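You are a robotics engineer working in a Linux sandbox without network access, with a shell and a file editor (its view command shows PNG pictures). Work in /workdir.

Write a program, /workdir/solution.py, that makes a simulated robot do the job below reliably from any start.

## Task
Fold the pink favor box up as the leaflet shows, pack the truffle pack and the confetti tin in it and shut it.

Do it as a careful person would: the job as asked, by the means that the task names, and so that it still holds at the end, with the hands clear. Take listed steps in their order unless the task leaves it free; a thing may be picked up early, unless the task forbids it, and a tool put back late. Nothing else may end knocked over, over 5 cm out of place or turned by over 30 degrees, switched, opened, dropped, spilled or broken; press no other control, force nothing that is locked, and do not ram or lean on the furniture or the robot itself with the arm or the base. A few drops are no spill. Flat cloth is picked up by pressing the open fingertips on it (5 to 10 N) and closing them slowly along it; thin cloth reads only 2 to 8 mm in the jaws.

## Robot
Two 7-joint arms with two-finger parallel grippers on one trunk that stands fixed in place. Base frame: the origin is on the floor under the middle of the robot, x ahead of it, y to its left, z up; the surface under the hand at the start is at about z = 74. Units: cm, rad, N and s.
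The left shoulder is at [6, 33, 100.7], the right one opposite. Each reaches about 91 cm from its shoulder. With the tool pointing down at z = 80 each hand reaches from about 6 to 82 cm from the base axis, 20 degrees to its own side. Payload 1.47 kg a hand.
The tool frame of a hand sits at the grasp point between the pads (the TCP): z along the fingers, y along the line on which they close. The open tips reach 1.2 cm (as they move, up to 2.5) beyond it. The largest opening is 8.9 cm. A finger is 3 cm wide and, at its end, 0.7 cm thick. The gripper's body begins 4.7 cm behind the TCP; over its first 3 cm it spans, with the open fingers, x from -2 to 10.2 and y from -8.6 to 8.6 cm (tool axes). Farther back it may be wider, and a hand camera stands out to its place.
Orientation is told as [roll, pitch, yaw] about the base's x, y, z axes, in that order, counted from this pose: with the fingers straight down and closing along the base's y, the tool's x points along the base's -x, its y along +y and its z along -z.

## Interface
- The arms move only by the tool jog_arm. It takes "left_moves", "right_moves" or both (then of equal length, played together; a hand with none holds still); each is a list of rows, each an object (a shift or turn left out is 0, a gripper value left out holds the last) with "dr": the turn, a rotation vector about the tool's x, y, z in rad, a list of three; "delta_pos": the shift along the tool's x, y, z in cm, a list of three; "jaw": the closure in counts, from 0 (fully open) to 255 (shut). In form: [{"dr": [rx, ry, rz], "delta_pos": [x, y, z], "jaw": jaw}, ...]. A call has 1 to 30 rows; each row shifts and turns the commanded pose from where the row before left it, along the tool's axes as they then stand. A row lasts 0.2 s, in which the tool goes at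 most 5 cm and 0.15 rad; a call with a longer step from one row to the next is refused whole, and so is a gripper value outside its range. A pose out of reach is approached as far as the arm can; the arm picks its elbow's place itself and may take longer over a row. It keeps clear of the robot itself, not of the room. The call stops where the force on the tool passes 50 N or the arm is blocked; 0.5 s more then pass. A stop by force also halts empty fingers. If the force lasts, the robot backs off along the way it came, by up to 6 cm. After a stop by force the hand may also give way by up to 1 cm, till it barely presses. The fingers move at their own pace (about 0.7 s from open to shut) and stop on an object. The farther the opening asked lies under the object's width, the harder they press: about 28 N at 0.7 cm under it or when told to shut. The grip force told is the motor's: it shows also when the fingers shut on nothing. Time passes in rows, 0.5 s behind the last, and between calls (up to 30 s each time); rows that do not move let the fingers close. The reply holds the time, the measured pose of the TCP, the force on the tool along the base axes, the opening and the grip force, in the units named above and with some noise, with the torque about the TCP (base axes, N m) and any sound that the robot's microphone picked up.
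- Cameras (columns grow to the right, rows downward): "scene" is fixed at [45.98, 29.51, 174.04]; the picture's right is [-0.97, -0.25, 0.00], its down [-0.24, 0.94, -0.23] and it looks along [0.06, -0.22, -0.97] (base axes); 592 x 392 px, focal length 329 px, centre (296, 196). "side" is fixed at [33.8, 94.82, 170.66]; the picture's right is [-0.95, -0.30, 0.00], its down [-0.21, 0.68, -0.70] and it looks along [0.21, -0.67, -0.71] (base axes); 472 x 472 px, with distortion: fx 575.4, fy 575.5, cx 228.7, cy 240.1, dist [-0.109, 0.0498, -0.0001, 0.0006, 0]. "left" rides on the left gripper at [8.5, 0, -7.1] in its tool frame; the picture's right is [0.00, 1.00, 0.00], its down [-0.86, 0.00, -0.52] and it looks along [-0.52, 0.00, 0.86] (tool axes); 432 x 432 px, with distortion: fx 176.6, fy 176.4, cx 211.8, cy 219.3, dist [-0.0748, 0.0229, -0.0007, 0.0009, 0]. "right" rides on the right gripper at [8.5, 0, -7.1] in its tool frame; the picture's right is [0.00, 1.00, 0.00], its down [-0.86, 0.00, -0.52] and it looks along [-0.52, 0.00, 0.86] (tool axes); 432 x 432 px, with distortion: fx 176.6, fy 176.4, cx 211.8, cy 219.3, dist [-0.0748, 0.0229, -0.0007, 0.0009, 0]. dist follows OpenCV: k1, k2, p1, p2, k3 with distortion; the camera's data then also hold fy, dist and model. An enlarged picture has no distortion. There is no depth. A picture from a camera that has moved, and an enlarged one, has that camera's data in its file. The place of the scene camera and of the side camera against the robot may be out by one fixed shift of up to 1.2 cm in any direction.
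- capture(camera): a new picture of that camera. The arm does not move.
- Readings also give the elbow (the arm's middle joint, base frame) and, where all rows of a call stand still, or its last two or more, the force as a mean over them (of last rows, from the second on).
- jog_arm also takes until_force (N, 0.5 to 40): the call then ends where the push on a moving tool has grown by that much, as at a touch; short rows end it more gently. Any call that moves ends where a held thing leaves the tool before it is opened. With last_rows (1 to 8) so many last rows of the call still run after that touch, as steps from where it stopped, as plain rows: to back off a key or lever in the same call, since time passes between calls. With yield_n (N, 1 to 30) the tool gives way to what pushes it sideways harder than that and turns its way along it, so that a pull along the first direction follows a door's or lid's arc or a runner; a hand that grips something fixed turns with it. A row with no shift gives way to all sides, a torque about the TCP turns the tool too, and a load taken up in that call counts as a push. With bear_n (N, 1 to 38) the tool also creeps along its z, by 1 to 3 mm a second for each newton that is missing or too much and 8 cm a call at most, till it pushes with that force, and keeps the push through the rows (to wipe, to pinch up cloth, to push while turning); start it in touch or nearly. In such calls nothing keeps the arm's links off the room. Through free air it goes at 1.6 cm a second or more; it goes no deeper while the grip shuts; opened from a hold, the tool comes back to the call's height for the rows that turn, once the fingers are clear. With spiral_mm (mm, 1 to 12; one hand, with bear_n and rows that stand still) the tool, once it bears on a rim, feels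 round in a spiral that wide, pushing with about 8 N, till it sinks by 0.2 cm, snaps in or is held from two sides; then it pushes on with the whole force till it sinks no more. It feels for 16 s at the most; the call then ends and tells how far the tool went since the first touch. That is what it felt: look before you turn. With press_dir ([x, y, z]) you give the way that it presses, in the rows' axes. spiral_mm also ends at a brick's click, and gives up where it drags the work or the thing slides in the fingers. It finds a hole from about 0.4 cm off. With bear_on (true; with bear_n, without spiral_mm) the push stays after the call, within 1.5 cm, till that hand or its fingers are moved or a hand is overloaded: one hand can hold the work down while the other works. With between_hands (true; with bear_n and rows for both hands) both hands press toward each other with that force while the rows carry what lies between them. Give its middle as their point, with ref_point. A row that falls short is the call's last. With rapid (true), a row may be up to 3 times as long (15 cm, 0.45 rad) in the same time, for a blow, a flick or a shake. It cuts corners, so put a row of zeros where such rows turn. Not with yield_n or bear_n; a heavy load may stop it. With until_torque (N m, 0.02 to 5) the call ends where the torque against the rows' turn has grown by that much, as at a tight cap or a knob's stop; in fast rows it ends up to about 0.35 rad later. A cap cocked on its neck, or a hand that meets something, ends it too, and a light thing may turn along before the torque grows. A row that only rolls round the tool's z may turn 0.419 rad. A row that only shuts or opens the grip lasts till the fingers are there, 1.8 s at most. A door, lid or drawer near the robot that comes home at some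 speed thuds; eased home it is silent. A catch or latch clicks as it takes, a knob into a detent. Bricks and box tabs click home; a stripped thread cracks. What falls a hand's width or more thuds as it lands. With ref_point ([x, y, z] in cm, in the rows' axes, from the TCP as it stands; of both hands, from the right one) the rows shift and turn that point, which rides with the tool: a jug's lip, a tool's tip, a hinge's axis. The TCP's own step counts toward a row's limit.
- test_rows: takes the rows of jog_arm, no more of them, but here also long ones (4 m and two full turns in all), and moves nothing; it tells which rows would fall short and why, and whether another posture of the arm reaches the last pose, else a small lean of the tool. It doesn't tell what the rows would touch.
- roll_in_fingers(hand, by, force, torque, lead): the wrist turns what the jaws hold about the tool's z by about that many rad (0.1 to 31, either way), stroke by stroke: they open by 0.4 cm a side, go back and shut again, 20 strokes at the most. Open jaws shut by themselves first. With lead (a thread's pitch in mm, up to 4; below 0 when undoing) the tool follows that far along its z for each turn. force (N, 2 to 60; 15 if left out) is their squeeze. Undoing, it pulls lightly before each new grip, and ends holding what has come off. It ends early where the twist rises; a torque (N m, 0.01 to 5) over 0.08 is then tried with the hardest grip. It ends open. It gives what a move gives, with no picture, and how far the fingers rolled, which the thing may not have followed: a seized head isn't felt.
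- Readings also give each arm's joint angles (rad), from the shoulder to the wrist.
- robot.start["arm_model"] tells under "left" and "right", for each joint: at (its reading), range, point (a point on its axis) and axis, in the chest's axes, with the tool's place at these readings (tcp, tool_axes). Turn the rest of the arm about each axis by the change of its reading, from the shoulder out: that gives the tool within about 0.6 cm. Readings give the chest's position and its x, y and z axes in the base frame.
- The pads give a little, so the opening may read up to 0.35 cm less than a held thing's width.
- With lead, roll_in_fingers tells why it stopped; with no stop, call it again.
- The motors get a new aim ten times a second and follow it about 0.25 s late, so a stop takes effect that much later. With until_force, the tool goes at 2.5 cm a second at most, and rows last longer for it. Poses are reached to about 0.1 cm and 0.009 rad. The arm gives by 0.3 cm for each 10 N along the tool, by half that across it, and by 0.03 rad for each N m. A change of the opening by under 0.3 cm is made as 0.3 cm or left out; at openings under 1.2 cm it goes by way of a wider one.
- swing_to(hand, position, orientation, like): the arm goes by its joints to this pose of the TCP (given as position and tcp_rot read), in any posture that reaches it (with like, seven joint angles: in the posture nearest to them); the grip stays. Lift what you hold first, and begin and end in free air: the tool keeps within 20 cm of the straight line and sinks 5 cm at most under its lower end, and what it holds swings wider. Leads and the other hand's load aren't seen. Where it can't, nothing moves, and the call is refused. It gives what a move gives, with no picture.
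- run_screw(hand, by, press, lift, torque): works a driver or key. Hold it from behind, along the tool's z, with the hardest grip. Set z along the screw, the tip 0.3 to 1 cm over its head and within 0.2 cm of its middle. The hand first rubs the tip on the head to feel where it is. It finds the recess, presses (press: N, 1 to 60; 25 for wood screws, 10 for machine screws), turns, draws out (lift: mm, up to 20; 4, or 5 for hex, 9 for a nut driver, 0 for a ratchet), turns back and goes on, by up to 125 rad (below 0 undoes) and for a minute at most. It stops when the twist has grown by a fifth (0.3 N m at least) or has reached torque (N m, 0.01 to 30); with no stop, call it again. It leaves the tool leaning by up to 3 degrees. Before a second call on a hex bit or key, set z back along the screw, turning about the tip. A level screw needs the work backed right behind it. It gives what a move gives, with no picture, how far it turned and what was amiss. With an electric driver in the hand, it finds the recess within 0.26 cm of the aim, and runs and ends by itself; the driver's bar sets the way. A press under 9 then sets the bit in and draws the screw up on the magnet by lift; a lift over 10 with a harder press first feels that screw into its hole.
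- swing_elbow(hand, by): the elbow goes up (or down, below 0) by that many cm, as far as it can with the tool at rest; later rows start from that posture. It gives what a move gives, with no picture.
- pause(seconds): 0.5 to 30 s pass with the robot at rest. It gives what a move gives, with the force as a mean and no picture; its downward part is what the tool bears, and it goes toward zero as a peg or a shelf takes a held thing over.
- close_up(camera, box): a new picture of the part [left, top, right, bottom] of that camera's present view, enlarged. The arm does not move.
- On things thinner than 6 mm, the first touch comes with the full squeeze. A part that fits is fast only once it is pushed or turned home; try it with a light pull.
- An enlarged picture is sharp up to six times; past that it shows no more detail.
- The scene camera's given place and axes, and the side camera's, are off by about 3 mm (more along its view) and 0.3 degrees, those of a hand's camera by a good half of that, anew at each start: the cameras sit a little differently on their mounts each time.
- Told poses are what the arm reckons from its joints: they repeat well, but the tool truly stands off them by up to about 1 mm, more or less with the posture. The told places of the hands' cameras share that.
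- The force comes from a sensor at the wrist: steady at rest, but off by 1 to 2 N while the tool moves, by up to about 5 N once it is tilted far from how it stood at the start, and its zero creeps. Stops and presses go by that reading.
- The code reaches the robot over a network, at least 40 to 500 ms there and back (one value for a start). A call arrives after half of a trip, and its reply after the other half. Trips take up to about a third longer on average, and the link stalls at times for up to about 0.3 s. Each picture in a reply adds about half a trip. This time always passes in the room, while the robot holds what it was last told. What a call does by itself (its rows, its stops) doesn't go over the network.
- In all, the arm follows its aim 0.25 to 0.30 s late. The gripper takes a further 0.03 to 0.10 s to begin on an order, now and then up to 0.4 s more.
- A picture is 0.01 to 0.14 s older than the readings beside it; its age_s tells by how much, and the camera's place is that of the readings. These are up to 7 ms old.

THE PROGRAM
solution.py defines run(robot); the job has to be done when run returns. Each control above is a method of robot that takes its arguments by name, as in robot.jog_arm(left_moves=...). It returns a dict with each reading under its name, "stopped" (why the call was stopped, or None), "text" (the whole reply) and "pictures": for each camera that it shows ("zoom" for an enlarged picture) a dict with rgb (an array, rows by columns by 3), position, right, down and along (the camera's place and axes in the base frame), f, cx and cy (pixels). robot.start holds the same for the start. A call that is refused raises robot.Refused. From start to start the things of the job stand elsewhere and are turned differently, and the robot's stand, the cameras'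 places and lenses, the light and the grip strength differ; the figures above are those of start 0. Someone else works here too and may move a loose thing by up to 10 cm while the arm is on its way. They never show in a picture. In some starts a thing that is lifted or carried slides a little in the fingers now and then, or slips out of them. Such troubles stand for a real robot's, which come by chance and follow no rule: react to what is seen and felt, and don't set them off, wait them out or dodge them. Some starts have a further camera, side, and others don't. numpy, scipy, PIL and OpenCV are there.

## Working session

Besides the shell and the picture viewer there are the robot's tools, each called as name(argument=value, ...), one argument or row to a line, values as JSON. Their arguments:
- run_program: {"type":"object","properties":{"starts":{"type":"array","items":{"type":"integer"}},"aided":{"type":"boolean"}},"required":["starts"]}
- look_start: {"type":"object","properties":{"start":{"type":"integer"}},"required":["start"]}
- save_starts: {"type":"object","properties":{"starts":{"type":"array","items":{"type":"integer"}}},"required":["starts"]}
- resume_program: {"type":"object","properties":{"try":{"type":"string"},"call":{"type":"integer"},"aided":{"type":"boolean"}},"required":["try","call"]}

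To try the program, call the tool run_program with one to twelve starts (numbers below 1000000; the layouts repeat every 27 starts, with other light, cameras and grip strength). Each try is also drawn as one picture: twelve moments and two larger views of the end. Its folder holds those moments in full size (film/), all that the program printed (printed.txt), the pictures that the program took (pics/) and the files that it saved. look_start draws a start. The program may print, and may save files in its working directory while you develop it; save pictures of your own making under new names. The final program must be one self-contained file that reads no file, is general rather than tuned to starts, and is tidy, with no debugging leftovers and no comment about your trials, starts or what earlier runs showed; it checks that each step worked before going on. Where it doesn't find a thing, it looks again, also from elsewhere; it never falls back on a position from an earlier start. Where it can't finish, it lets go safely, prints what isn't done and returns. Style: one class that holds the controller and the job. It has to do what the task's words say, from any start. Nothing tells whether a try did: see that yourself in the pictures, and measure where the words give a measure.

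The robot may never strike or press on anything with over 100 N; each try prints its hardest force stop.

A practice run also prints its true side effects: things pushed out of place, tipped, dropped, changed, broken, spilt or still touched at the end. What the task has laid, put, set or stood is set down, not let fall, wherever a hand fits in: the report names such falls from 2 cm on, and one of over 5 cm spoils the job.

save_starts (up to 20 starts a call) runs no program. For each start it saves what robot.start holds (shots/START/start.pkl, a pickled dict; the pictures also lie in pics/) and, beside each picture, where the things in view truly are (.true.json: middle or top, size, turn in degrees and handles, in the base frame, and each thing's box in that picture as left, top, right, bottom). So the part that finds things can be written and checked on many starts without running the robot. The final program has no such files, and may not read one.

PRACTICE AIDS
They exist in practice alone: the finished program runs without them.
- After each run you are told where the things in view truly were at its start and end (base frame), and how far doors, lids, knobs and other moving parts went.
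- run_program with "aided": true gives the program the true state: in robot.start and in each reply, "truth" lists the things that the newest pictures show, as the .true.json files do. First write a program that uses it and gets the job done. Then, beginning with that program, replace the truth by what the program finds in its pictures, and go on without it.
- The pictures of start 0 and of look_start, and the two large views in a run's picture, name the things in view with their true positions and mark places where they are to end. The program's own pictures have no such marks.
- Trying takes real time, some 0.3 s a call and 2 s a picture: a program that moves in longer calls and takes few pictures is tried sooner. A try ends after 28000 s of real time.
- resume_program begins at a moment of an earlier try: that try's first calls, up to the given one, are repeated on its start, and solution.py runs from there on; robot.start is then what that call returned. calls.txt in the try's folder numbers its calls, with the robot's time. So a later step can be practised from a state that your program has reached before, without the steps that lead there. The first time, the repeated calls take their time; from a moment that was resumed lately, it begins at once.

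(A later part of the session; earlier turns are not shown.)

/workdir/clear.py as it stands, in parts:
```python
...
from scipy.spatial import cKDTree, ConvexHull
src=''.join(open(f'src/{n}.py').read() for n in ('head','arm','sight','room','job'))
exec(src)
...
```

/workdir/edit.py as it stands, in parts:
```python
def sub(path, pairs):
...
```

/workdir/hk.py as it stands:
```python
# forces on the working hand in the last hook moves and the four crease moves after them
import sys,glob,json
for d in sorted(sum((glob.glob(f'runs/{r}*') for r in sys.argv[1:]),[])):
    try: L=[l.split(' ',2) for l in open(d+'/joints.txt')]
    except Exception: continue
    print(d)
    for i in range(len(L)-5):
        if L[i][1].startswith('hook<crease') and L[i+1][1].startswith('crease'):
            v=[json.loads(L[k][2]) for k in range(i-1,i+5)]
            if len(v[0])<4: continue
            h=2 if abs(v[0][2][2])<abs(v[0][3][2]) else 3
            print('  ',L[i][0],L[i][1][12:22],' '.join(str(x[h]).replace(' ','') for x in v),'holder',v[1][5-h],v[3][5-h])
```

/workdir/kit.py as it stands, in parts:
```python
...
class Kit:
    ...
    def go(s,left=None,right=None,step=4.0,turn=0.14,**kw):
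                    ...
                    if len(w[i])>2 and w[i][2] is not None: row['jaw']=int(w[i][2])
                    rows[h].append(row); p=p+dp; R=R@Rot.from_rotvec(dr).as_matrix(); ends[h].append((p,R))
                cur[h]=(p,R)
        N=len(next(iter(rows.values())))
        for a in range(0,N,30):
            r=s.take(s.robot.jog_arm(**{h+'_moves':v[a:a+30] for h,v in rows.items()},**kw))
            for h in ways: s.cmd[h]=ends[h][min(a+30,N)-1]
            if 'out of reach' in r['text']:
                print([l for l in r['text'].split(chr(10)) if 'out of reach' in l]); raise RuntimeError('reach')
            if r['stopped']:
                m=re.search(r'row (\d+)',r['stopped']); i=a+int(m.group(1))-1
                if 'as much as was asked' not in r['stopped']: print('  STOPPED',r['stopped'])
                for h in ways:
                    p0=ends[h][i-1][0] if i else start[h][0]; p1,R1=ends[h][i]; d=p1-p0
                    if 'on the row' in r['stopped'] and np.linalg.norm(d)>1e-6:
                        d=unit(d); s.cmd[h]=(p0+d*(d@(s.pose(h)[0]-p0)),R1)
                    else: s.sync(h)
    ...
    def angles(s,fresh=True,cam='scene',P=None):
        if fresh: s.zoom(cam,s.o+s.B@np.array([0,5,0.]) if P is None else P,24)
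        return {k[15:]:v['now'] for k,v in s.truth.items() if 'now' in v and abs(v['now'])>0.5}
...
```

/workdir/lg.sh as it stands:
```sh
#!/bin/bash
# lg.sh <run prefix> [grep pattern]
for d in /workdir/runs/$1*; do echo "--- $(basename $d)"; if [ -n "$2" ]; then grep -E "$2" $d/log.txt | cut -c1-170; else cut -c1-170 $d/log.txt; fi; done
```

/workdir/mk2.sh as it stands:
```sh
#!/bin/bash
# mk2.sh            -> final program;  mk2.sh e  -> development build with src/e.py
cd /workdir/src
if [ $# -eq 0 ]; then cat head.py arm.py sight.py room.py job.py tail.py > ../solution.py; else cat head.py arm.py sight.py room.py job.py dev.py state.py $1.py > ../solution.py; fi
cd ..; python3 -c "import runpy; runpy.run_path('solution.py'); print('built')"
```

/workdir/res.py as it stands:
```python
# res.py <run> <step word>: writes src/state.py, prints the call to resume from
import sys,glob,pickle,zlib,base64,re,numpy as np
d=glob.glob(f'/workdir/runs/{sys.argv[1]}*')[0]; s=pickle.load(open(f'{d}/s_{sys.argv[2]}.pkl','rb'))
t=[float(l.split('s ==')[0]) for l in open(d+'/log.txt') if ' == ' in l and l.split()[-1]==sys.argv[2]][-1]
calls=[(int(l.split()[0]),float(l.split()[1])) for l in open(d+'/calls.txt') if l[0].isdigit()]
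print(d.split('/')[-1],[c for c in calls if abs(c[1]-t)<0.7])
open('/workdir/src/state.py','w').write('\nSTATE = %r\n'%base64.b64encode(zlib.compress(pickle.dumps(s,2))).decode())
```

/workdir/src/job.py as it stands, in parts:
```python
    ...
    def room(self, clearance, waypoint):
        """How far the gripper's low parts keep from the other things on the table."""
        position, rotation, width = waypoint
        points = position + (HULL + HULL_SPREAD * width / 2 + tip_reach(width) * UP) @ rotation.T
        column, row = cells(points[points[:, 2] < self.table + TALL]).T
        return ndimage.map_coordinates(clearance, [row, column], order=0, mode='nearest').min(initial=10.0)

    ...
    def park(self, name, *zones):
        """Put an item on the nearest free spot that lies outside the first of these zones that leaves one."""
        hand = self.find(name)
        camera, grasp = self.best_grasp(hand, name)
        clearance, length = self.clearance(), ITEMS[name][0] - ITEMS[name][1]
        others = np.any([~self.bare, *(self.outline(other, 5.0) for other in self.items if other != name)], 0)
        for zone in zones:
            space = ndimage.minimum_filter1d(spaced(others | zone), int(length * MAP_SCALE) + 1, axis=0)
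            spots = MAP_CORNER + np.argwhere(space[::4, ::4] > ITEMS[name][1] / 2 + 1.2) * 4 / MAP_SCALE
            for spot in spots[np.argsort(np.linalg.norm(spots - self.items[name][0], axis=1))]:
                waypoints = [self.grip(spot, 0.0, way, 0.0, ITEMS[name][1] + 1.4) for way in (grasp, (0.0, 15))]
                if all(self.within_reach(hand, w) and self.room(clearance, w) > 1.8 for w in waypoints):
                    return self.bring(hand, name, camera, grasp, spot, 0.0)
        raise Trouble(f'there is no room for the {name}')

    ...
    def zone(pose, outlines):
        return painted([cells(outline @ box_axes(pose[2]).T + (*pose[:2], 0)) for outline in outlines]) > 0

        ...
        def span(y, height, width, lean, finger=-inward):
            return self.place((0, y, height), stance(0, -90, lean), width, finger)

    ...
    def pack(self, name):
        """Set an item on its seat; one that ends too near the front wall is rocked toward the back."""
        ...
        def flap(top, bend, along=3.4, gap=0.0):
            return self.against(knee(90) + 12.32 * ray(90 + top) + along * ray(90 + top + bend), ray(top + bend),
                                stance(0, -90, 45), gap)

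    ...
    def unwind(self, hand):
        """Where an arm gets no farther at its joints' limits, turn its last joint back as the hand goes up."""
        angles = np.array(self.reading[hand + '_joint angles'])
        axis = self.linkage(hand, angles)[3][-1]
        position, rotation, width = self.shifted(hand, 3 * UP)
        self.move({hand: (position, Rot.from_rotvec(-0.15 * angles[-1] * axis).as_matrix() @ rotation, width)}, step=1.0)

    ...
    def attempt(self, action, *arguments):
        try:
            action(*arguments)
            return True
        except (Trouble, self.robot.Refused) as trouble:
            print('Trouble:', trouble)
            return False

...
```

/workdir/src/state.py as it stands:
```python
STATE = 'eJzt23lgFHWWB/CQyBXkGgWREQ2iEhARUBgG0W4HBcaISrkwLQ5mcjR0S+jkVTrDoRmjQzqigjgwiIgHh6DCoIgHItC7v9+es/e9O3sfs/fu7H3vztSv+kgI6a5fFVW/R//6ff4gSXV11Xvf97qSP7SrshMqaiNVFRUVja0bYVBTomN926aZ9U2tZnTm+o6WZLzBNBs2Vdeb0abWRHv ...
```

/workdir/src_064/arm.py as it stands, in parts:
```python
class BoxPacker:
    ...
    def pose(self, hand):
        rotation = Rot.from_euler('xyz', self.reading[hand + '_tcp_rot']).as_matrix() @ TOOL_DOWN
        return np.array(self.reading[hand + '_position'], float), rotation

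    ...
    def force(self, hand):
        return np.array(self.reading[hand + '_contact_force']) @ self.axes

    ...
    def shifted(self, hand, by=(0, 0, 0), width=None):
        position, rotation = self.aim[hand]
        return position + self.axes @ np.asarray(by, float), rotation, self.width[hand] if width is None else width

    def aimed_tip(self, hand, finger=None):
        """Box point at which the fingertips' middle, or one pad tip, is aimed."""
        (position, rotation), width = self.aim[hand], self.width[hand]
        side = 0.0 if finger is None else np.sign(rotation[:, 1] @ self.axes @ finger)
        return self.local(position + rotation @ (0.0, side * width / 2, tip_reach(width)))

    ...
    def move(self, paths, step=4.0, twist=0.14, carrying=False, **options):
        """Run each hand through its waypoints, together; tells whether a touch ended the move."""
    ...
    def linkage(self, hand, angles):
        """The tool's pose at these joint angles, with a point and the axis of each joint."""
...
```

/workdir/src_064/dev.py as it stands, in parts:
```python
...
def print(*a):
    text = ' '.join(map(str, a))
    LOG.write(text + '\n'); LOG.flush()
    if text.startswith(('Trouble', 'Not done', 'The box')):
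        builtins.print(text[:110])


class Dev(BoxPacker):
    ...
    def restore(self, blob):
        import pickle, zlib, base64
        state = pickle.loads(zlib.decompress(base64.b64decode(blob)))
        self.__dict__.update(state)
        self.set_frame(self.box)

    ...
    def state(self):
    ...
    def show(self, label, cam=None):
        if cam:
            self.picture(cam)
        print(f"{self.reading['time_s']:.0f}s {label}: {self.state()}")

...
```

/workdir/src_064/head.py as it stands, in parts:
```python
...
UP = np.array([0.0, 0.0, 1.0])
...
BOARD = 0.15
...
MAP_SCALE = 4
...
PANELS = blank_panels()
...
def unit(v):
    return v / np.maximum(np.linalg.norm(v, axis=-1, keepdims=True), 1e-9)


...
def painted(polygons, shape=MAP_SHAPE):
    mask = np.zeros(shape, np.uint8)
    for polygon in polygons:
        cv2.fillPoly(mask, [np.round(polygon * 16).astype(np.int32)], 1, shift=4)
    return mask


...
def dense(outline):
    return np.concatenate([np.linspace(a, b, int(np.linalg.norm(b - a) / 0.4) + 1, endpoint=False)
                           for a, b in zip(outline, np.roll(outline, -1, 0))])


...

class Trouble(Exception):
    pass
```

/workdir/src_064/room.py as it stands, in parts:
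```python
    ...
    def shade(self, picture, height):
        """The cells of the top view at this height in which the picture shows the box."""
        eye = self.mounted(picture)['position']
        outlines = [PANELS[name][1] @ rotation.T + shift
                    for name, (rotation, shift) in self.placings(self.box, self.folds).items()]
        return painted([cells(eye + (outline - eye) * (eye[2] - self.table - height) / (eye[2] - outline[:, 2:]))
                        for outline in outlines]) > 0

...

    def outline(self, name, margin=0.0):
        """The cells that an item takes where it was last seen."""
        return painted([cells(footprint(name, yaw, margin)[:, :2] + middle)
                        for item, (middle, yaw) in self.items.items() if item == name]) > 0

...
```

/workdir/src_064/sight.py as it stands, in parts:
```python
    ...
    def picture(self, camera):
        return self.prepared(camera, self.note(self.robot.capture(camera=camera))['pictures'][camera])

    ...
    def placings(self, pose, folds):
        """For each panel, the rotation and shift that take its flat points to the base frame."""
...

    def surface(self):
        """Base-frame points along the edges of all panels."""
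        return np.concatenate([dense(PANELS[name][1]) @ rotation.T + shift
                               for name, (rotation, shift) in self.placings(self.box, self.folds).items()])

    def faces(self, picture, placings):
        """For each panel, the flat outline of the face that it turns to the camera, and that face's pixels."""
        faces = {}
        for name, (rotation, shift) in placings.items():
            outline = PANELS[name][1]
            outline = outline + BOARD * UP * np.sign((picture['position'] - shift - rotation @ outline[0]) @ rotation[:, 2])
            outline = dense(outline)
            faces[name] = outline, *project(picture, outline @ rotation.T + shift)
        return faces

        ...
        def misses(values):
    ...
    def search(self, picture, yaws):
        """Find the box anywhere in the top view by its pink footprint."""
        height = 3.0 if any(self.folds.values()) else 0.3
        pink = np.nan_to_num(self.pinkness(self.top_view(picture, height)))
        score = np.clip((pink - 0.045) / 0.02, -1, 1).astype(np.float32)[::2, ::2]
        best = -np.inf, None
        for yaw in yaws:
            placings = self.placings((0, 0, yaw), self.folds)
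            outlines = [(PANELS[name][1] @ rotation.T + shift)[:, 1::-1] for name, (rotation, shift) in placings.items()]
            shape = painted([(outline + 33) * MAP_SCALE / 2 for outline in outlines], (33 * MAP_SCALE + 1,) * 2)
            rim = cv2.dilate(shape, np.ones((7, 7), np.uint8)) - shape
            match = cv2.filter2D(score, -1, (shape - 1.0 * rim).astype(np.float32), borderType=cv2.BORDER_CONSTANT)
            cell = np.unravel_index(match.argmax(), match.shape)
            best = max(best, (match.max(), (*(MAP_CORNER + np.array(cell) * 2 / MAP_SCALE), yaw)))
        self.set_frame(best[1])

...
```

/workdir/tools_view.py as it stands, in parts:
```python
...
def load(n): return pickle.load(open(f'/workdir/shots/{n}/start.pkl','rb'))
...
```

```bash
cd /workdir; ./lg.sh 065_start16 | sed -n '1,200p' | grep -A22 "== the back wall" | head -50; ./lg.sh 065 "take|Trouble|shut\?"; python3 hk.py 065_start16 065_start15 065_start23
```

```text
720s == the back wall, wings and flap
725s see#29 0.96 B=0: iw=99 wt=80 err [-0.06 -0.12 -0.04] tilt 0
798s see#30 0.68 B=10 F=2 FW=1 NW=1: bw=9 ls=89 rs=89 err [-0.09 -0.05 -0.11] tilt 9
Trouble: the flap does not give
858s == the back wall, wings and flap
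863s see#31 0.90 B=12: bw=10 lf=45 err [ 0.01 -0.07 -0.26] tilt 0
886s see#32 0.75 B=12 F=41 FW=1 NW=1:  err [-0.07 -0.09 -0.44] tilt 10
977s peak F [1. 2. 1.]: lf=116 err [-0.07 -0.09 -0.44] tilt 10
988s see#34 0.75 F=63: lf=66 err [-0.05 -0.11 -0.39] tilt 10
1033s peak F [-0.  0.  2.]: rlw=156 err [-0.05 -0.11 -0.39] tilt 10
1053s see#36 0.75 FW=89: rlw=93 err [-0.02 -0.11 -0.36] tilt 10
1062s peak F [2. 0. 1.]: rlw=162 err [-0.02 -0.11 -0.36] tilt 10
1081s see#38 0.75 FW=94: rlw=97 err [-0.05 -0.11 -0.35] tilt 10
1124s peak F [ 1. -0.  2.]: llw=156 err [-0.05 -0.11 -0.35] tilt 10
1144s see#40 0.73 NW=88: llw=94 err [-0.03 -0.12 -0.43] tilt 10
1154s peak F [-2.  0.  1.]: llw=162 err [-0.03 -0.12 -0.43] tilt 10
1175s see#42 0.72 NW=98: llw=97 err [-0.03 -0.09 -0.46] tilt 10
1190s see#43 0.89 B=11: bw=11 err [ 0.03 -0.11 -0.14] tilt 0
1215s == packing the truffle pack
1227s see#45 0.93 B=18: bw=18 err [-0.01 -0.09 -0.05] tilt 0
   take tru at [ 67.3  -35.89] true [67.3, -36.0, 74.9] cam -18 (0.0, 15)
1271s see#48 0.95 B=18:  err [ 0.04 -0.09  0.01] tilt 0
   spot tru h 0.3 True at [-0.07  3.47] 0 true [0.02 3.39 1.2 ] -179.0 tilt 0
1271s == packing the confetti tin
1284s see#50 0.96 B=18:  err [ 0.03 -0.07 -0.05] tilt 0
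   take con at [68.88 30.01] true [68.9, 30.1, 74.9] cam 0 (0.0, 15)
1332s see#53 0.97 B=18:  err [ 0.02 -0.11 -0.05] tilt 0
--- 065_start15
   take tru at [ 43.7  -21.42] true [44.0, -21.5, 74.9] cam -17 (0.0, 15)
   take tru at [ 43.31 -26.02] true [43.3, -26.0, 74.9] cam 0 (0.0, 15)
Trouble: the truffle pack has moved
   take tru at [ 52.81 -24.79] true [52.9, -24.8, 74.9] cam -1 (0.0, 0)
   take con at [40.2  38.93] true [40.2, 38.9, 74.9] cam 0 (0.0, 15)
1162s shut? True 0.76 B=83 L=93: bw=88 lbe=90 ld=92 lf=88 rbe=90 rlw=98 err [-0.11 -0.27  0.74] tilt 0
--- 065_start16
   take con at [68.82 27.63] true [68.8, 27.8, 74.9] cam 0 (0.0, 15)
Trouble: the flap does not give
   take tru at [ 67.3  -35.89] true [67.3, -36.0, 74.9] cam -18 (0.0, 15)
   take con at [68.88 30.01] true [68.9, 30.1, 74.9] cam 0 (0.0, 15)
1400s shut? True 0.88 B=83 L=96: bw=88 lbe=90 ld=92 lf=88 rbe=90 err [-0.04 -0.25 -0.1 ] tilt 0
--- 065_start18
   take tru at [ 63.47 -24.76] true [63.4, -24.6, 74.9] cam -26 (0.0, 15)
   take tru at [ 66.83 -22.98] true [66.8, -23.0, 74.9] cam 0 (0.0, 15)
   take con at [48.72 41.51] true [48.7, 41.6, 74.9] cam 0 (0.0, 15)
1059s shut? True 0.81 B=83 L=91: bw=88 lbe=90 ld=92 lf=88 rbe=90 err [ 0.01 -0.31  0.3 ] tilt 0
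--- 065_start19
   take tru at [ 52.13 -24.7 ] true [52.0, -24.8, 74.9] cam -19 (0.0, 15)
Trouble: the truffle pack has moved
   take con at [58.43 32.66] true [58.3, 32.8, 74.9] cam 0 (0.0, 15)
   take tru at [ 58.2 -29.1] true [58.2, -29.2, 74.9] cam -19 (-3.5, 15)
   take tru at [ 55.11 -24.97] true [55.1, -25.0, 74.9] cam -0 (0.0, 15)
   take con at [60.79 39.01] true [60.8, 39.1, 74.9] cam 0 (0.0, 15)
1096s shut? True 0.85 B=84 L=92: bw=88 lbe=90 ld=91 lf=89 rbe=90 err [ 0.12 -0.16 -0.42] tilt 0
--- 065_start22
   take tru at [ 66.35 -20.14] true [66.3, -20.2, 74.9] cam 18 (0.0, 15)
   take con at [75.87 39.11] true [75.8, 39.2, 74.9] cam 0 (0.0, 15)
1168s shut? True 0.85 B=84 L=97: bw=88 lbe=90 ld=92 lf=88 rbe=90 err [ 0.03 -0.23  0.47] tilt 0
--- 065_start23
   take con at [45.74 26.93] true [45.8, 27.1, 74.9] cam 0 (0.0, 15)
   take tru at [ 45.45 -37.18] true [45.5, -37.2, 74.9] cam -6 (0.0, 15)
   take con at [71.08 29.92] true [71.0, 30.1, 74.9] cam 0 (0.0, 15)
1026s shut? True 0.85 B=83 L=91: bw=88 lbe=90 ld=92 lf=88 rbe=90 err [ 0.08 -0.39  0.81] tilt 0
runs/065_start15
   212.8 fold_sides [5.6,-0.1,-0.4] [7.1,-0.7,-0.4] [5.5,0.3,3.2] [1.1,-0.3,-0.8] [0.0,0.1,-0.1] [0.1,0.0,0.0] holder [-2.1, -0.3, 26.3] [-2.3, -0.3, 26.1]
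   292.7 fold_sides [-3.3,-2.2,-0.4] [-4.0,-1.4,-1.9] [-5.4,0.3,3.0] [-0.7,-0.1,-0.5] [0.2,-0.2,-0.2] [0.4,-0.2,0.0] holder [-0.7, -0.2, 25.5] [-0.4, -0.1, 25.0]
   763.6 fold_lid [2.0,4.2,-0.4] [1.3,5.5,-1.3] [0.5,2.9,-0.6] [-0.4,0.8,-1.7] [0.0,0.0,-0.5] [-0.3,-0.3,-0.4] holder [-1.0, -0.1, 24.2] [-1.0, -0.6, 24.6]
   815.0 fold_lid [5.5,0.0,-0.5] [5.9,0.2,-0.4] [4.2,-0.3,1.5] [1.0,-0.4,-1.2] [0.0,-0.2,-0.4] [0.0,-0.1,-0.2] holder [-1.7, -1.1, 25.5] [-1.3, -0.7, 25.0]
   903.5 fold_lid [-3.1,-0.5,-0.8] [-5.3,-1.1,-1.7] [-4.2,0.1,1.3] [-1.1,0.8,-1.4] [-0.2,0.1,-0.4] [0.1,0.1,-0.4] holder [-0.8, -0.3, 24.7] [-0.5, 0.0, 24.2]
runs/065_start16
   223.7 fold_sides [5.8,-1.4,0.0] [6.7,-0.6,-0.4] [4.5,0.5,2.0] [0.8,0.6,-0.9] [-0.3,-0.1,-0.6] [-0.1,-0.1,-0.5] holder [-2.8, -0.5, 26.1] [-3.4, -0.4, 26.7]
   318.4 fold_sides [-4.3,-0.9,-0.4] [-4.3,-1.2,-1.5] [-4.3,-0.5,1.2] [-1.0,0.0,-0.6] [-0.2,-0.3,0.1] [-0.4,-0.1,0.1] holder [-0.7, 0.0, 25.5] [0.0, 0.0, 25.2]
   833.4 fold_lid [1.2,4.0,-0.2] [0.9,5.5,-0.7] [-0.6,3.1,0.2] [0.1,0.7,-1.7] [0.2,-0.2,-0.7] [0.1,-0.1,-0.4] holder [-0.2, -0.6, 25.9] [-0.5, -0.7, 26.0]
   962.6 fold_lid [-0.1,-0.2,-0.2] [0.0,0.2,-0.5] [-0.3,0.9,-0.9] [1.2,1.2,-1.4] [0.6,0.1,-0.9] [0.3,0.0,-0.7] holder [-1.4, 0.2, 26.4] [-1.0, 0.2, 26.2]
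   1018.5 fold_lid [4.7,-0.4,0.2] [5.3,-0.6,-0.2] [3.9,-0.5,0.6] [1.0,0.4,-1.2] [-0.1,0.1,-0.7] [0.3,0.0,-0.4] holder [-2.0, -0.1, 27.0] [-1.4, 0.5, 26.4]
   1109.3 fold_lid [-5.2,0.9,-0.2] [-5.2,0.3,-0.9] [-3.8,-1.4,1.0] [-0.8,-0.1,-1.6] [0.2,0.1,-0.5] [-0.1,0.1,-0.4] holder [-1.0, 0.6, 26.0] [-0.6, 0.9, 25.5]
runs/065_start23
   164.2 fold_sides [6.4,-0.9,-0.4] [7.0,0.0,-0.6] [6.3,0.1,3.6] [1.3,-0.4,-1.0] [0.6,-0.2,-0.4] [0.2,-0.2,-0.1] holder [-1.8, 0.5, 25.9] [-2.4, 0.4, 26.4]
   242.6 fold_sides [-3.2,-0.4,-0.8] [-5.5,-0.5,-1.5] [-5.3,-0.1,3.4] [-1.0,-0.2,-1.0] [0.1,0.2,-0.3] [-0.1,0.1,-0.2] holder [0.0, 1.3, 25.3] [0.5, 1.5, 24.8]
   694.7 fold_lid [2.0,4.4,-1.3] [1.6,5.1,-1.8] [1.0,3.2,-0.1] [1.1,0.4,-1.1] [1.5,-0.4,-0.2] [1.0,-0.4,-0.3] holder [0.1, 0.8, 25.3] [0.2, 0.8, 25.1]
   743.4 fold_lid [6.3,0.1,-1.1] [6.9,0.0,-1.3] [4.9,0.9,1.6] [1.8,0.2,-0.8] [0.6,-0.1,-0.3] [0.6,-0.2,-0.5] holder [-0.5, 0.7, 25.3] [-0.2, 0.6, 25.3]
   804.6 fold_lid [-2.6,-1.4,-1.6] [-4.1,-0.1,-2.5] [-4.1,-0.5,1.1] [-0.8,1.1,-0.7] [0.3,-0.4,-0.3] [0.7,-0.4,-0.2] holder [0.3, 1.0, 25.0] [0.5, 0.9, 24.8]
```

```bash
cd /workdir && awk '$1>830 && $1<858' runs/065_start16/joints.txt | cut -c1-200; awk '$1>770 && $1<778' runs/065_start15/joints.txt | cut -c1-200; grep -n "def crease" -A48 src/job.py | tail -26
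```

```text
831.7 hook<crease<fold_lid [[0.206,0.342,-0.127,2.244,0.339,0.565,-0.18],[0.51,0.777,0.271,1.688,0.82,0.4,-1.648],[1.2,4.0,-0.2],[-0.6,-0.8,26.3]]
833.4 hook<crease<fold_lid [[0.22,0.309,-0.134,2.243,0.314,0.597,-0.148],[0.51,0.777,0.271,1.688,0.819,0.4,-1.648],[0.9,5.5,-0.7],[-0.2,-0.6,25.9]]
835.3 crease<fold_lid [[0.065,0.291,-0.044,2.218,0.62,0.719,-0.449],[0.51,0.777,0.271,1.688,0.819,0.4,-1.648],[-0.6,3.1,0.2],[-0.8,-1.2,26.2]]
838.2 crease<fold_lid [[-0.195,0.428,0.014,2.124,0.976,1.044,-0.878],[0.51,0.777,0.272,1.688,0.819,0.4,-1.648],[0.1,0.7,-1.7],[-0.5,-0.7,26.0]]
840.1 crease<fold_lid [[-0.236,0.347,-0.024,2.103,0.899,1.147,-0.827],[0.51,0.777,0.272,1.688,0.819,0.4,-1.648],[0.2,-0.2,-0.7],[-0.1,-0.3,25.5]]
842.2 crease<fold_lid [[-0.166,0.401,-0.024,2.145,0.817,0.902,-0.794],[0.51,0.777,0.272,1.688,0.819,0.398,-1.648],[0.1,-0.1,-0.4],[-0.5,-1.0,26.7]]
844.3 crease<fold_lid [[-0.152,0.393,-0.01,2.162,0.838,0.874,-0.785],[0.506,0.775,0.274,1.688,0.813,0.4,-1.646],[0.2,0.3,0.0],[-1.0,-0.4,3.7]]
846.4 let_go<retreat [[-0.185,0.311,-0.052,2.143,0.757,0.983,-0.74],[0.506,0.775,0.276,1.689,0.817,0.396,-1.648],[0.2,-0.2,-0.6],[-0.4,0.7,4.1]]
848.2 rise<let_go<retreat [[-0.19,0.079,-0.077,2.032,0.628,1.258,-0.511],[0.506,0.775,0.276,1.689,0.817,0.396,-1.648],[-0.1,-0.1,-0.4],[-0.2,0.7,4.2]]
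850.2 swing<travel<stand_by<retreat [[-0.487,-0.791,-0.241,2.52,-0.164,1.398,-1.415],[0.506,0.775,0.274,1.689,0.815,0.396,-1.646],[-0.1,-0.2,0.0],[-0.1,0.4,4.3]]
852.1 unhold<let_go<retreat [[-0.489,-0.792,-0.236,2.522,-0.169,1.398,-1.412],[0.531,0.773,0.243,1.67,0.782,0.44,-1.588],[-0.2,-0.4,0.0],[-0.3,0.4,1.4]]
853.3 unhold<let_go<retreat [[-0.489,-0.792,-0.236,2.522,-0.169,1.398,-1.412],[0.531,0.759,0.239,1.676,0.777,0.449,-1.578],[-0.3,-0.5,0.1],[-0.4,0.5,1.2]]
855.0 rise<unhold<let_go<retreat [[-0.489,-0.792,-0.236,2.522,-0.169,1.398,-1.412],[0.553,0.522,0.176,1.672,0.646,0.658,-1.358],[-0.1,-0.4,0.1],[-0.6,0.4,0.3]]
857.5 swing<travel<stand_by<retreat [[-0.487,-0.792,-0.236,2.522,-0.169,1.398,-1.412],[-0.483,-0.796,-0.237,2.52,-0.169,1.403,-1.412],[-0.4,-0.6,0.2],[0.0,0.9,0.7]]
770.4 crease<fold_lid [[-0.279,0.269,-0.014,2.213,0.897,1.129,-0.862],[0.541,0.737,0.284,1.758,0.878,0.363,-1.681],[0.0,0.0,-0.5],[-1.0,-0.5,24.9]]
772.2 crease<fold_lid [[-0.215,0.33,-0.005,2.253,0.822,0.878,-0.829],[0.541,0.737,0.284,1.758,0.878,0.363,-1.681],[-0.3,-0.3,-0.4],[-0.8,-0.6,24.9]]
776.1 crease<fold_lid [[-0.22,0.367,0.072,2.253,0.984,0.927,-0.901],[0.541,0.737,0.286,1.758,0.878,0.363,-1.681],[-1.0,2.4,1.5],[-1.1,-0.7,24.9]]
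777.0 insist<insist<crease<fold_lid [[-0.218,0.367,0.072,2.255,0.988,0.923,-0.901],[0.541,0.737,0.284,1.758,0.878,0.363,-1.681],[1.0,2.3,2.0],[-1.1,-0.4,24.5]]
278-            return self.against(hinge + BOARD * UP + radius * slant(degrees), slant(degrees - 90),
279-                                attitude(np.interp(degrees, (70, 160), (0, outward))))
280-        for _ in range(4):
281-            rest = self.folds[name]
282-            if rest >= least:
283-                return
284-            if rest < 55:
285-                middle = hinge - (0, 0.9 * (name in WINGS), 0)
286-                _, arc = self.hook(hand, middle, azimuth, length, camera, 0.1, narrow=name not in SIDES)
287-                self.move({hand: [arc(26 + 6 * i, 0.11 * i, 0.08 * i * tilt) for i in range(1, 6)]}, step=0.8)
288-                self.move({hand: [behind(radius * slant(a) + BOARD * (out + UP)) for a in (70, 100, 70)]}, step=0.8)
289-                self.move({hand: [behind((0.7 * length + 0.9) * out + (length + z) * UP) for z in (0, 2.5)]}, step=1.5)
290-                rest = 48
291-            else:
292-                self.travel(hand, above(length, 0))
293-            clear = length * heading(rest)[0] + 1.9
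294-            self.move({hand: [above(clear, length + 2.5), above(clear, radius * heading(rest)[1])]}, step=1.5)
295-            if self.move({hand: [press(a) for a in np.linspace(rest + 15, peak, 10)]}, step=0.8, until_force=24):
296-                raise Trouble(f'the {name} does not give')
297-            self.insist(hand, press(peak))
298-            self.wait(dwell)
299-            self.move({hand: [press(a) for a in np.linspace(peak, 70, 6)[1:]] + [above(3.0, length)]}, step=1.5)
300-            self.folds[name] = 0.58 * peak
301-            self.locate(hand, loose, above=(0, 2 if name in SIDES else 17))
302-            peak = min(peak + np.clip((least + 3 - self.folds[name]) / 0.6, 0, 12), farthest)
303-        if self.folds[name] < least - 5:
```

```bash
cd /workdir && cat > mis.py <<'E'
# fold measures in the logs that differ from the truth by more than a limit
import sys,glob,re
lim=float(sys.argv[1]); n=0; low=[]
for d in sorted(sum((glob.glob(f'runs/{r}*') for r in sys.argv[2:]),[])):
    T={}; step=''
    for l in open(d+'/log.txt'):
        if ' == ' in l: step=l.split()[-1]
        if ': ' not in l or not re.match(r'\d+s',l): continue
        a,b=l.split(': ',1)
        T.update({k:float(v) for k,v in re.findall(r'(\w+)=(-?\d+)',b)})
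        if 'see#' in a:
            low.append((float(a.split()[2]),d[5:],a))
            if '!' in a: print(d[5:],'again',a)
            M=dict(FS='rs',NS='ls',FFE='rfe',FBE='rbe',NFE='lfe',NBE='lbe',F='lf' if step=='flap' else 'fw',FW='rlw',NW='llw',B='bw',L='ld')
            for k,v in re.findall(r'(\w+)=(-?\d+)',a):
                if k in M:
                    n+=1
                    if abs(float(v)-T.get(M[k],0))>lim: print(d[5:],step,a.split()[1],k,v,'true',T.get(M[k],0))
print(n,sorted(low)[:4])
E
python3 mis.py 9 064 065
```

```text
064_start11 flap see#36 NW 22 true 36.0
064_start5 ears see#23 FFE 92 true 82.0
064_start7 ears see#25 FFE 93 true 82.0
591 [(0.61, '064_start14', '938s see#36 0.61 NW=89'), (0.62, '064_start14', '880s see#34 0.62 FW=90'), (0.62, '065_start15', '787s see#32 0.62 F=63'), (0.62, '065_start15', '875s see#36 0.62 FW=96')]
```

```bash
cd /workdir && python3 - <<'E'
from edit import sub
import re
sub('src/job.py',[("step=0.8, until_force=24)","step=0.8, until_force=35)"),
("except (Trouble, self.robot.Refused) as trouble:","except (RuntimeError, ValueError, IndexError, self.robot.Refused) as trouble:")])
s=open('src/head.py').read()
s=s[:s.index("class Trouble")].rstrip('\n')+'\n'
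open('src/head.py','w').write(s)
for n in ('arm','sight','room','job'):
    s=open(f'src/{n}.py').read().replace('raise Trouble(','raise RuntimeError(')
    if n=='arm': s='\n\n'+s.lstrip('\n')
    open(f'src/{n}.py','w').write(s)
E
./mk2.sh; grep -n "Trouble" solution.py *.py | grep -v "^solution" | cut -c1-140 | head; awk 'length>120{print FILENAME":"FNR": "$0}' src/head.py src/arm.py src/sight.py src/room.py src/job.py; python3 -m pyflakes solution.py 2>&1 | head; python3 - <<'E'
import re
s=open('/workdir/solution.py').read()
names=set(re.findall(r'def (\w+)',s))|set(re.findall(r'^([A-Z_]+)\b',s,re.M))|set(re.findall(r'self\.(\w+) =',s))
print([n for n in names if len(re.findall(r'\b'+n+r'\b',s))<2])
E
```

```text
built
core.py:49:class Trouble(Exception):
core.py:148:                raise Trouble('a place is out of reach')
core.py:156:                raise Trouble('the arm was ' + stop)
ops.py:63:        raise Trouble('an edge would not lift')
reg.py:22:        except Trouble as e: print(run,i,'TROUBLE',e); continue
t7.py:30:    except Trouble as t: j.log+=' TROUBLE %s'%t
src/head.py:38: # Where each item goes in the tray, and how near the front wall it may lie: the pack leaves the tin room, the tin the flap.
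src/arm.py:153:             self.move({hand: self.shifted(hand, -give * error @ directions) for hand, error in errors.items()}, step=0.4)
src/sight.py:49:             outline = outline + BOARD * UP * np.sign((picture['position'] - shift - rotation @ outline[0]) @ rotation[:, 2])
src/sight.py:61:         before, after = (np.concatenate([unit(k * (np.roll(p, -k, 0) - p)) for _, p, _ in faces.values()]) for k in (-1, 1))
src/sight.py:130:         return (np.abs(misses(values)) < max(0.6 * reaches[-1], 0.3)).sum() / sum(found['asked'] for _, found in matches)
src/sight.py:153:             outlines = [(PANELS[name][1] @ rotation.T + shift)[:, 1::-1] for name, (rotation, shift) in placings.items()]
src/room.py:13:         """Top views of how unlike the bare table the picture is (from about 1 on: something else) and how much lighter."""
src/job.py:127:         """Square to the robot, within reach, with room for the hands; the near side wholly on the table or well off it."""
src/job.py:377:         self.move({hand: over + [span(-2.7, 7.1, 6.5, 3, inward), span(-2.7, 7.0, 6.5, 27, inward)]}, step=0.6, twist=0.07)
src/job.py:576:         self.move({hand: (position, Rot.from_rotvec(-0.15 * angles[-1] * axis).as_matrix() @ rotation, width)}, step=1.0)
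src/job.py:596:                 *((f'packing the {name}', lambda name=name: self.pack(name)) for name in ITEMS), ('shutting', self.shut)]
python3.13: No module named pyflakes
['__init__']
```

```bash
cd /workdir && sed -i 's/except Trouble as e/except RuntimeError as e/' reg.py && python3 - <<'E'
from edit import sub
sub('src/head.py',[("# Where each item goes in the tray, and how near the front wall it may lie: the pack leaves the tin room, the tin the flap.",
"# Where each item goes in the tray, and how near the front wall it may lie: the tin and the flap need their room."),
("import re\n","import re\nfrom functools import partial\n")])
sub('src/arm.py',[("""            self.move({hand: self.shifted(hand, -give * error @ directions) for hand, error in errors.items()}, step=0.4)
""","""            nudges = {hand: self.shifted(hand, -give * error @ directions) for hand, error in errors.items()}
            self.move(nudges, step=0.4)
""")])
sub('src/sight.py',[("""            outline = outline + BOARD * UP * np.sign((picture['position'] - shift - rotation @ outline[0]) @ rotation[:, 2])
            outline = dense(outline)
""","""            side = np.sign((picture['position'] - shift - rotation @ outline[0]) @ rotation[:, 2])
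            outline = dense(outline + side * BOARD * UP)
"""),
("""        before, after = (np.concatenate([unit(k * (np.roll(p, -k, 0) - p)) for _, p, _ in faces.values()]) for k in (-1, 1))
""","""        before, after = (np.concatenate([unit(k * (np.roll(p, -k, 0) - p)) for _, p, _ in faces.values()])
                         for k in (-1, 1))
"""),
("""        return (np.abs(misses(values)) < max(0.6 * reaches[-1], 0.3)).sum() / sum(found['asked'] for _, found in matches)
""","""        met = np.abs(misses(values)) < max(0.6 * reaches[-1], 0.3)
        return met.sum() / sum(found['asked'] for _, found in matches)
"""),
("""            placings = self.placings((0, 0, yaw), self.folds)
            outlines = [(PANELS[name][1] @ rotation.T + shift)[:, 1::-1] for name, (rotation, shift) in placings.items()]
            shape = painted([(outline + 33) * MAP_SCALE / 2 for outline in outlines], (33 * MAP_SCALE + 1,) * 2)
""","""            shape = painted([(outline[:, 1::-1] + 33) * MAP_SCALE / 2 for outline in self.outlines((0, 0, yaw))],
                            (33 * MAP_SCALE + 1,) * 2)
"""),
(("    def surface(self):","    def faces("),'''    def outlines(self, pose):
        """The panels' corners in the base frame, folded as they are, with the box at this pose."""
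        return [PANELS[name][1] @ rotation.T + shift
                for name, (rotation, shift) in self.placings(pose, self.folds).items()]

    def surface(self):
        """Base-frame points along the edges of all panels."""
        return np.concatenate([dense(outline) for outline in self.outlines(self.box)])

''')])
sub('src/room.py',[("""        outlines = [PANELS[name][1] @ rotation.T + shift
                    for name, (rotation, shift) in self.placings(self.box, self.folds).items()]
""",""),("for outline in outlines]) > 0","for outline in self.outlines(self.box)]) > 0"),
("Top views of how unlike the bare table the picture is (from about 1 on: something else) and how much lighter.","Top views of how unlike the bare table the picture is (1 and more: something else) and how much lighter."),
])
s=open('src/room.py').read().replace('def outline(self, name','def patch(self, name').replace('self.outline(','self.patch('); open('src/room.py','w').write(s)
s=open('src/job.py').read().replace('self.outline(','self.patch('); open('src/job.py','w').write(s)
sub('src/job.py',[("Square to the robot, within reach, with room for the hands; the near side wholly on the table or well off it.","Square to the robot, in reach, with room for the hands; the near side wholly on the table or well off it."),
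("""        self.move({hand: over + [span(-2.7, 7.1, 6.5, 3, inward), span(-2.7, 7.0, 6.5, 27, inward)]}, step=0.6, twist=0.07)
""","""        over += [span(-2.7, 7.1, 6.5, 3, inward), span(-2.7, 7.0, 6.5, 27, inward)]
        self.move({hand: over}, step=0.6, twist=0.07)
"""),
("""        axis = self.linkage(hand, angles)[3][-1]
""","""        back = Rot.from_rotvec(-0.15 * angles[-1] * self.linkage(hand, angles)[3][-1]).as_matrix()
"""),
("(position, Rot.from_rotvec(-0.15 * angles[-1] * axis).as_matrix() @ rotation, width)","(position, back @ rotation, width)"),
("lambda name=name: self.pack(name))","partial(self.pack, name))"),
])
E
./mk2.sh; awk 'length>120{print FILENAME":"FNR": "$0}' solution.py; grep -n "least_squares" solution.py; cat reg.py | head -30; python3 res.py 065_start23 shutting
```

```text
built
8:from scipy.optimize import least_squares
# replays every logged locate of some runs with the present code and compares with the truth
from off import *
NAMES={'far side':'right side','near side':'left side','far wing':'right lid wing','near wing':'left lid wing','flap':'lid flap','back':'back wall','front':'front wall','inner':'inner wall','lid':'lid'}
for s,t in (('far','right'),('near','left')):
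    for e in ('front','back'): NAMES[f'{s} {e} ear']=f'{t} {e} ear'
SHORT={'FS':'far side','NS':'near side','FW':'far wing','NW':'near wing','FFE':'far front ear','NFE':'near front ear','FBE':'far back ear','NBE':'near back ear','I':'inner','L':'lid'}
for run in sys.argv[1:]:
    P=pics(run); d=glob.glob(f'/workdir/runs/{run}*')[0]; step=''; worst=[]; mets=[]
    for l in open(d+'/log.txt'):
        if ' == ' in l: step=l.split(' == ')[1].strip()
        m=re.search(r'see#(\d+)(!*) \S+ ([^:]*):',l)
        if not m or m.group(2): continue
        i=int(m.group(1)); p=P[i]; keys=[w.split('=')[0] for w in m.group(3).split()]
        loose=[SHORT.get(k) or ({'F':'front' if 'front' in step else 'flap','B':'base' if 'FW' in keys else 'back'}[k]) for k in keys]
        j=st(p); j.folds.setdefault('base',0); T=p['m']['truth']
        held=(step=='the ears' or step=='the front wall' or (step=='the sides' and mets and mets[-1][1]==step) or ('flap' in step and 'back' not in loose))
        if held: j.touch={'a':1}
        if 'flap' in step and held and not j.folds['base']: j.folds['base']=8.
        j.look=lambda *a,**k:p; j.find_box=lambda *a:None
        f=j.fit; j.fit=lambda *a,**k:(setattr(j,'met',f(*a,**k)),j.met)[1]
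        try: j.locate(p['camera'],loose)
        except RuntimeError as e: print(run,i,'TROUBLE',e); continue
        mets.append((round(j.met,2),step)); e=err(j,tpose(p))
        mir=j.mirror<0
        def true(n):
            k=NAMES[n]
            if mir: k=k.replace('left','X').replace('right','left').replace('X','right')
            return T['pink favor box '+k]['now']
        bad=[(n,round(j.folds[n]),round(true(n))) for n in loose if n in NAMES and 'pink favor box '+NAMES[n] in T and abs(j.folds[n]-true(n))>(14 if 'ear' in n or n=='inner' else 8)]
        if bad or np.abs(e*(1,1,.3)).max()>0.5: print(run,i,step[:12],round(j.met,2),e,bad)
065_start23 [(540, 968.2), (541, 968.2)]
```

```bash
cd /workdir && sed -i '/^from scipy.optimize import least_squares$/d' src/head.py && cat > src/g.py <<'E'


class Bad(Dev):
    part = slice(8, None)
    first = True

    def move(self, paths, *a, **k):
        if self.first and self.armed:
            if k.get('step') == 2 and self.fore in paths:
                self.skipping = True
                super().move({self.fore: paths[self.fore][:2]}, step=2)
            if self.skipping:
                paths = {h: p for h, p in paths.items() if h != self.fore}
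                if not paths:
                    return False
                if k.get('step') == 0.3 and isinstance(paths[self.aft], list):
                    paths[self.aft] = paths[self.aft][:1]
        return super().move(paths, *a, **k)

    armed, skipping = True, False

    def stand_by(self, hand):
        if self.skipping:
            self.skipping = self.first = False
        return super().stand_by(hand)


def run(robot):
    j = Bad(robot); j.restore(STATE)
    j.run()
E
./mk2.sh g
```

```text
built
```

resume_program(
  try="065_start23",
  call=541,
  aided=true,
)

```text
start 23: the program ran to its end; ended at 1203 s after 118 calls; force stops 0; side effects: none; picture: runs/066_start23/film.png
truly, at the start (base frame, cm): pink favor box middle [56.4, -10.6, 74.1], turned 2.0 degrees; truffle pack middle [45.5, -37.2, 74.9], turned -6.0 degrees; pink favor box inside top [56.4, -10.5, 74.3], turned 2.0 degrees; confetti tin middle [45.8, 27.1, 74.9], turned -130.0 degrees; pink favor box left front ear middle [45.2, -20.3, 74.1], turned to -0.0 degrees (shut 90.0, open 0.0); pink favor box left side middle [44.9, -11.0, 74.1], turned to -0.0 degrees (shut 90.0, open 0.0); pink favor box front wall middle [56.7, -20.2, 74.1], turned to -0.0 degrees (shut 90.0, open 0.0); pink favor box wall top middle [56.8, -23.3, 74.1], turned to -0.0 degrees (shut 90.0, open 0.0); pink favor box inner wall middle [56.9, -26.5, 74.1], turned to -0.0 degrees (shut 90.0, open 0.0); pink favor box left lid wing middle [45.5, 7.9, 74.1], turned to 0.0 degrees (shut 90.0, open 0.0); pink favor box left back ear middle [44.6, -1.7, 74.1], turned to 0.0 degrees (shut 90.0, open 0.0); coupe glass middle [54.1, -46.7, 78.4], turned -90.0 degrees; pink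 favor box lid middle [55.8, 7.9, 74.1], turned to -0.0 degrees (shut 90.0, open 0.0); pink favor box lid flap middle [55.5, 16.4, 74.1], turned to -0.0 degrees (shut 90.0, open 0.0); pink favor box back wall middle [56.1, -1.1, 74.1], turned to -0.0 degrees (shut 90.0, open 0.0); pink favor box right front ear middle [68.2, -19.5, 74.1], turned to -0.0 degrees (shut 90.0, open 0.0)
truly, at the end (base frame, cm): pink favor box middle [56.0, -17.9, 74.1], turned 2.0 degrees; truffle pack middle [56.0, -15.8, 75.2], turned 2.0 degrees; pink favor box inside top [56.0, -17.8, 74.3], turned 2.0 degrees; confetti tin middle [56.3, -21.0, 75.2], turned 139.0 degrees; coupe glass middle [46.0, -63.3, 78.4], turned -90.0 degrees; coupe glass middle [51.5, -56.5, 78.4], turned -90.0 degrees; coupe glass middle [54.1, -46.7, 78.4], turned -90.0 degrees; coupe glass middle [61.9, -53.1, 78.4], turned -90.0 degrees
truly, parts that move: pink favor box left front ear turns from 90 (shut) to 0 (open) degrees: -0 at the start, -31.1 to 141.6 on the way, 89.6 at the end; pink favor box left side turns from 90 (shut) to 0 (open) degrees: -0 at the start, -0 to 147.6 on the way, 91.3 at the end; pink favor box front wall turns from 90 (shut) to 0 (open) degrees: -0 at the start, -0 to 91.2 on the way, 89.6 at the end; pink favor box wall top turns from 90 (shut) to 0 (open) degrees: -0 at the start, -0.1 to 96.8 on the way, 81.8 at the end; pink favor box inner wall turns from 90 (shut) to 0 (open) degrees: -0 at the start, -0 to 109.6 on the way, 97.4 at the end; pink favor box left lid wing turns from 90 (shut) to 0 (open) degrees: 0 at the start, 0 to 158.4 on the way, 94.5 at the end; pink favor box left back ear turns from 90 (shut) to 0 (open) degrees: 0 at the start, -31 to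 145.4 on the way, 88.3 at the end; pink favor box lid turns from 90 (shut) to 0 (open) degrees: -0 at the start, -3 to 84.6 on the way, 44.7 at the end
Trouble: the lid has not stayed shut
Trouble: the lid has not stayed shut
Trouble: the lid has not stayed shut
Trouble: the lid has not stayed shut
Not done: shutting
```

```bash
cd /workdir && ./lg.sh 066; ls runs/066_start23/pics | tr '\n' ' '
```

```text
--- 066_start23
968s == shutting
978s see#0 0.95 B=21 L=-5: bw=18 fw=90 iw=98 lbe=82 lfe=90 llw=95 ls=89 lf=67 rbe=82 rfe=90 rlw=93 rs=89 wt=81 err [ 0.01 -0.15  0.42] tilt 0
1020s shut? False 0.77 B=50 L=45: bw=49 lbe=86 ld=40 lf=61 rbe=86 err [0.01 0.95 0.42] tilt 0
Trouble: the lid has not stayed shut
1025s == shutting
1030s see#3 0.72 B=57 L=39:  err [-0.01  2.58  0.35] tilt 0
1083s shut? False 0.64 B=50 L=45: lbe=88 ls=91 ld=44 lf=55 rbe=88 rs=91 err [-0.21  2.88  0.35] tilt 0
Trouble: the lid has not stayed shut
1088s == shutting
1092s see#6 0.94 B=47 L=46:  err [ 0.1  -0.14 -0.04] tilt 0
1141s shut? False 0.42 B=50 L=45: bw=50 lf=69 err [-0.1   7.46 -0.04] tilt 0
Trouble: the lid has not stayed shut
1146s == shutting
1150s see#9 0.97 B=48 L=46:  err [ 0.   -0.14  0.53] tilt 0
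1199s shut? False 0.42 B=50 L=45:  err [-0.1   7.66 -0.47] tilt 0
Trouble: the lid has not stayed shut
Not done: shutting
596_left.json 596_left.png 600_right.json 600_right.png 621_left.json 621_left.png 624_left.json 624_left.png 628_right.json 628_right.png 652_left.json 652_left.png 655_left.json 655_left.png 659_right.json 659_right.png 683_left.json 683_left.png 686_left.json 686_left.png 690_right.json 690_right.png 714_left.json 714_left.png 717_left.json 717_left.png 
```

View /workdir/runs/066_start23/film.png

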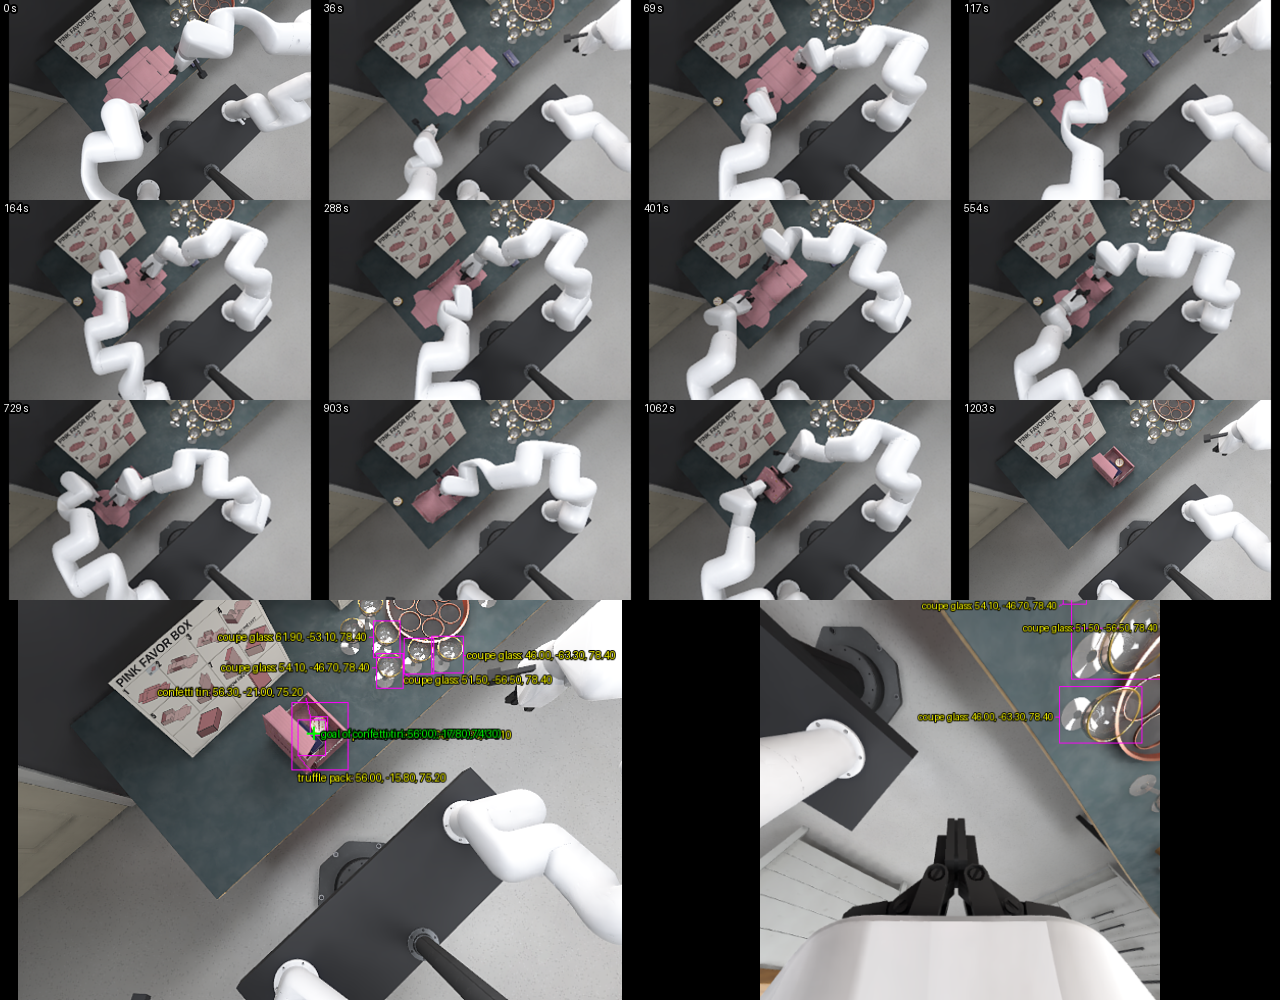

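```bash
cd /workdir && python3 res.py 066_start23 shutting; grep -n "capture" runs/066_start23/calls.txt | tail -12 | tr '\n' ';'; awk '$2>1086 && $2<1094' runs/066_start23/calls.txt; python3 - <<'E'
import pickle,zlib,base64,numpy as np
s=pickle.load(open('runs/066_start23/s_shutting.pkl','rb')); m=pickle.load(open('runs/066_start23/m007.pkl','rb'))
s['box']=m['box']; s['folds']=m['folds']
open('src/state.py','w').write('\nSTATE = %r\n'%base64.b64encode(zlib.compress(pickle.dumps(s,2))).decode())
E
cat > src/g.py <<'E'


class Trace(Dev):
    def move(self, paths, *a, **k):
        r = super().move(paths, *a, **k)
        if 'shut' in [f.function for f in __import__('inspect').stack(0)[1:2]]:
            self.show(' '.join(f'{h[0]} {self.aimed_tip(h)[1:].round(1)} F {self.force(h)[1:].round(0)}' for h in paths), 'scene')
        return r


def run(robot):
    j = Trace(robot); j.restore(STATE)
    j.attempt(j.shut)
E
./mk2.sh g
```

```text
066_start23 [(629, 1145.9)]
545:545 977.6 s capture;565:565 1017.2 s capture;568:568 1020.2 s capture;572:572 1030.6 s capture;595:595 1080.9 s capture;598:598 1083.3 s capture;602:602 1092.2 s capture;625:625 1139.3 s capture;628:628 1141.5 s capture;632:632 1150.5 s capture;655:655 1196.6 s capture;658:658 1198.8 s capture;599 1087.6 s swing_to
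600 1091.1 s swing_to
601 1092.2 s pause
602 1092.2 s capture
built
```

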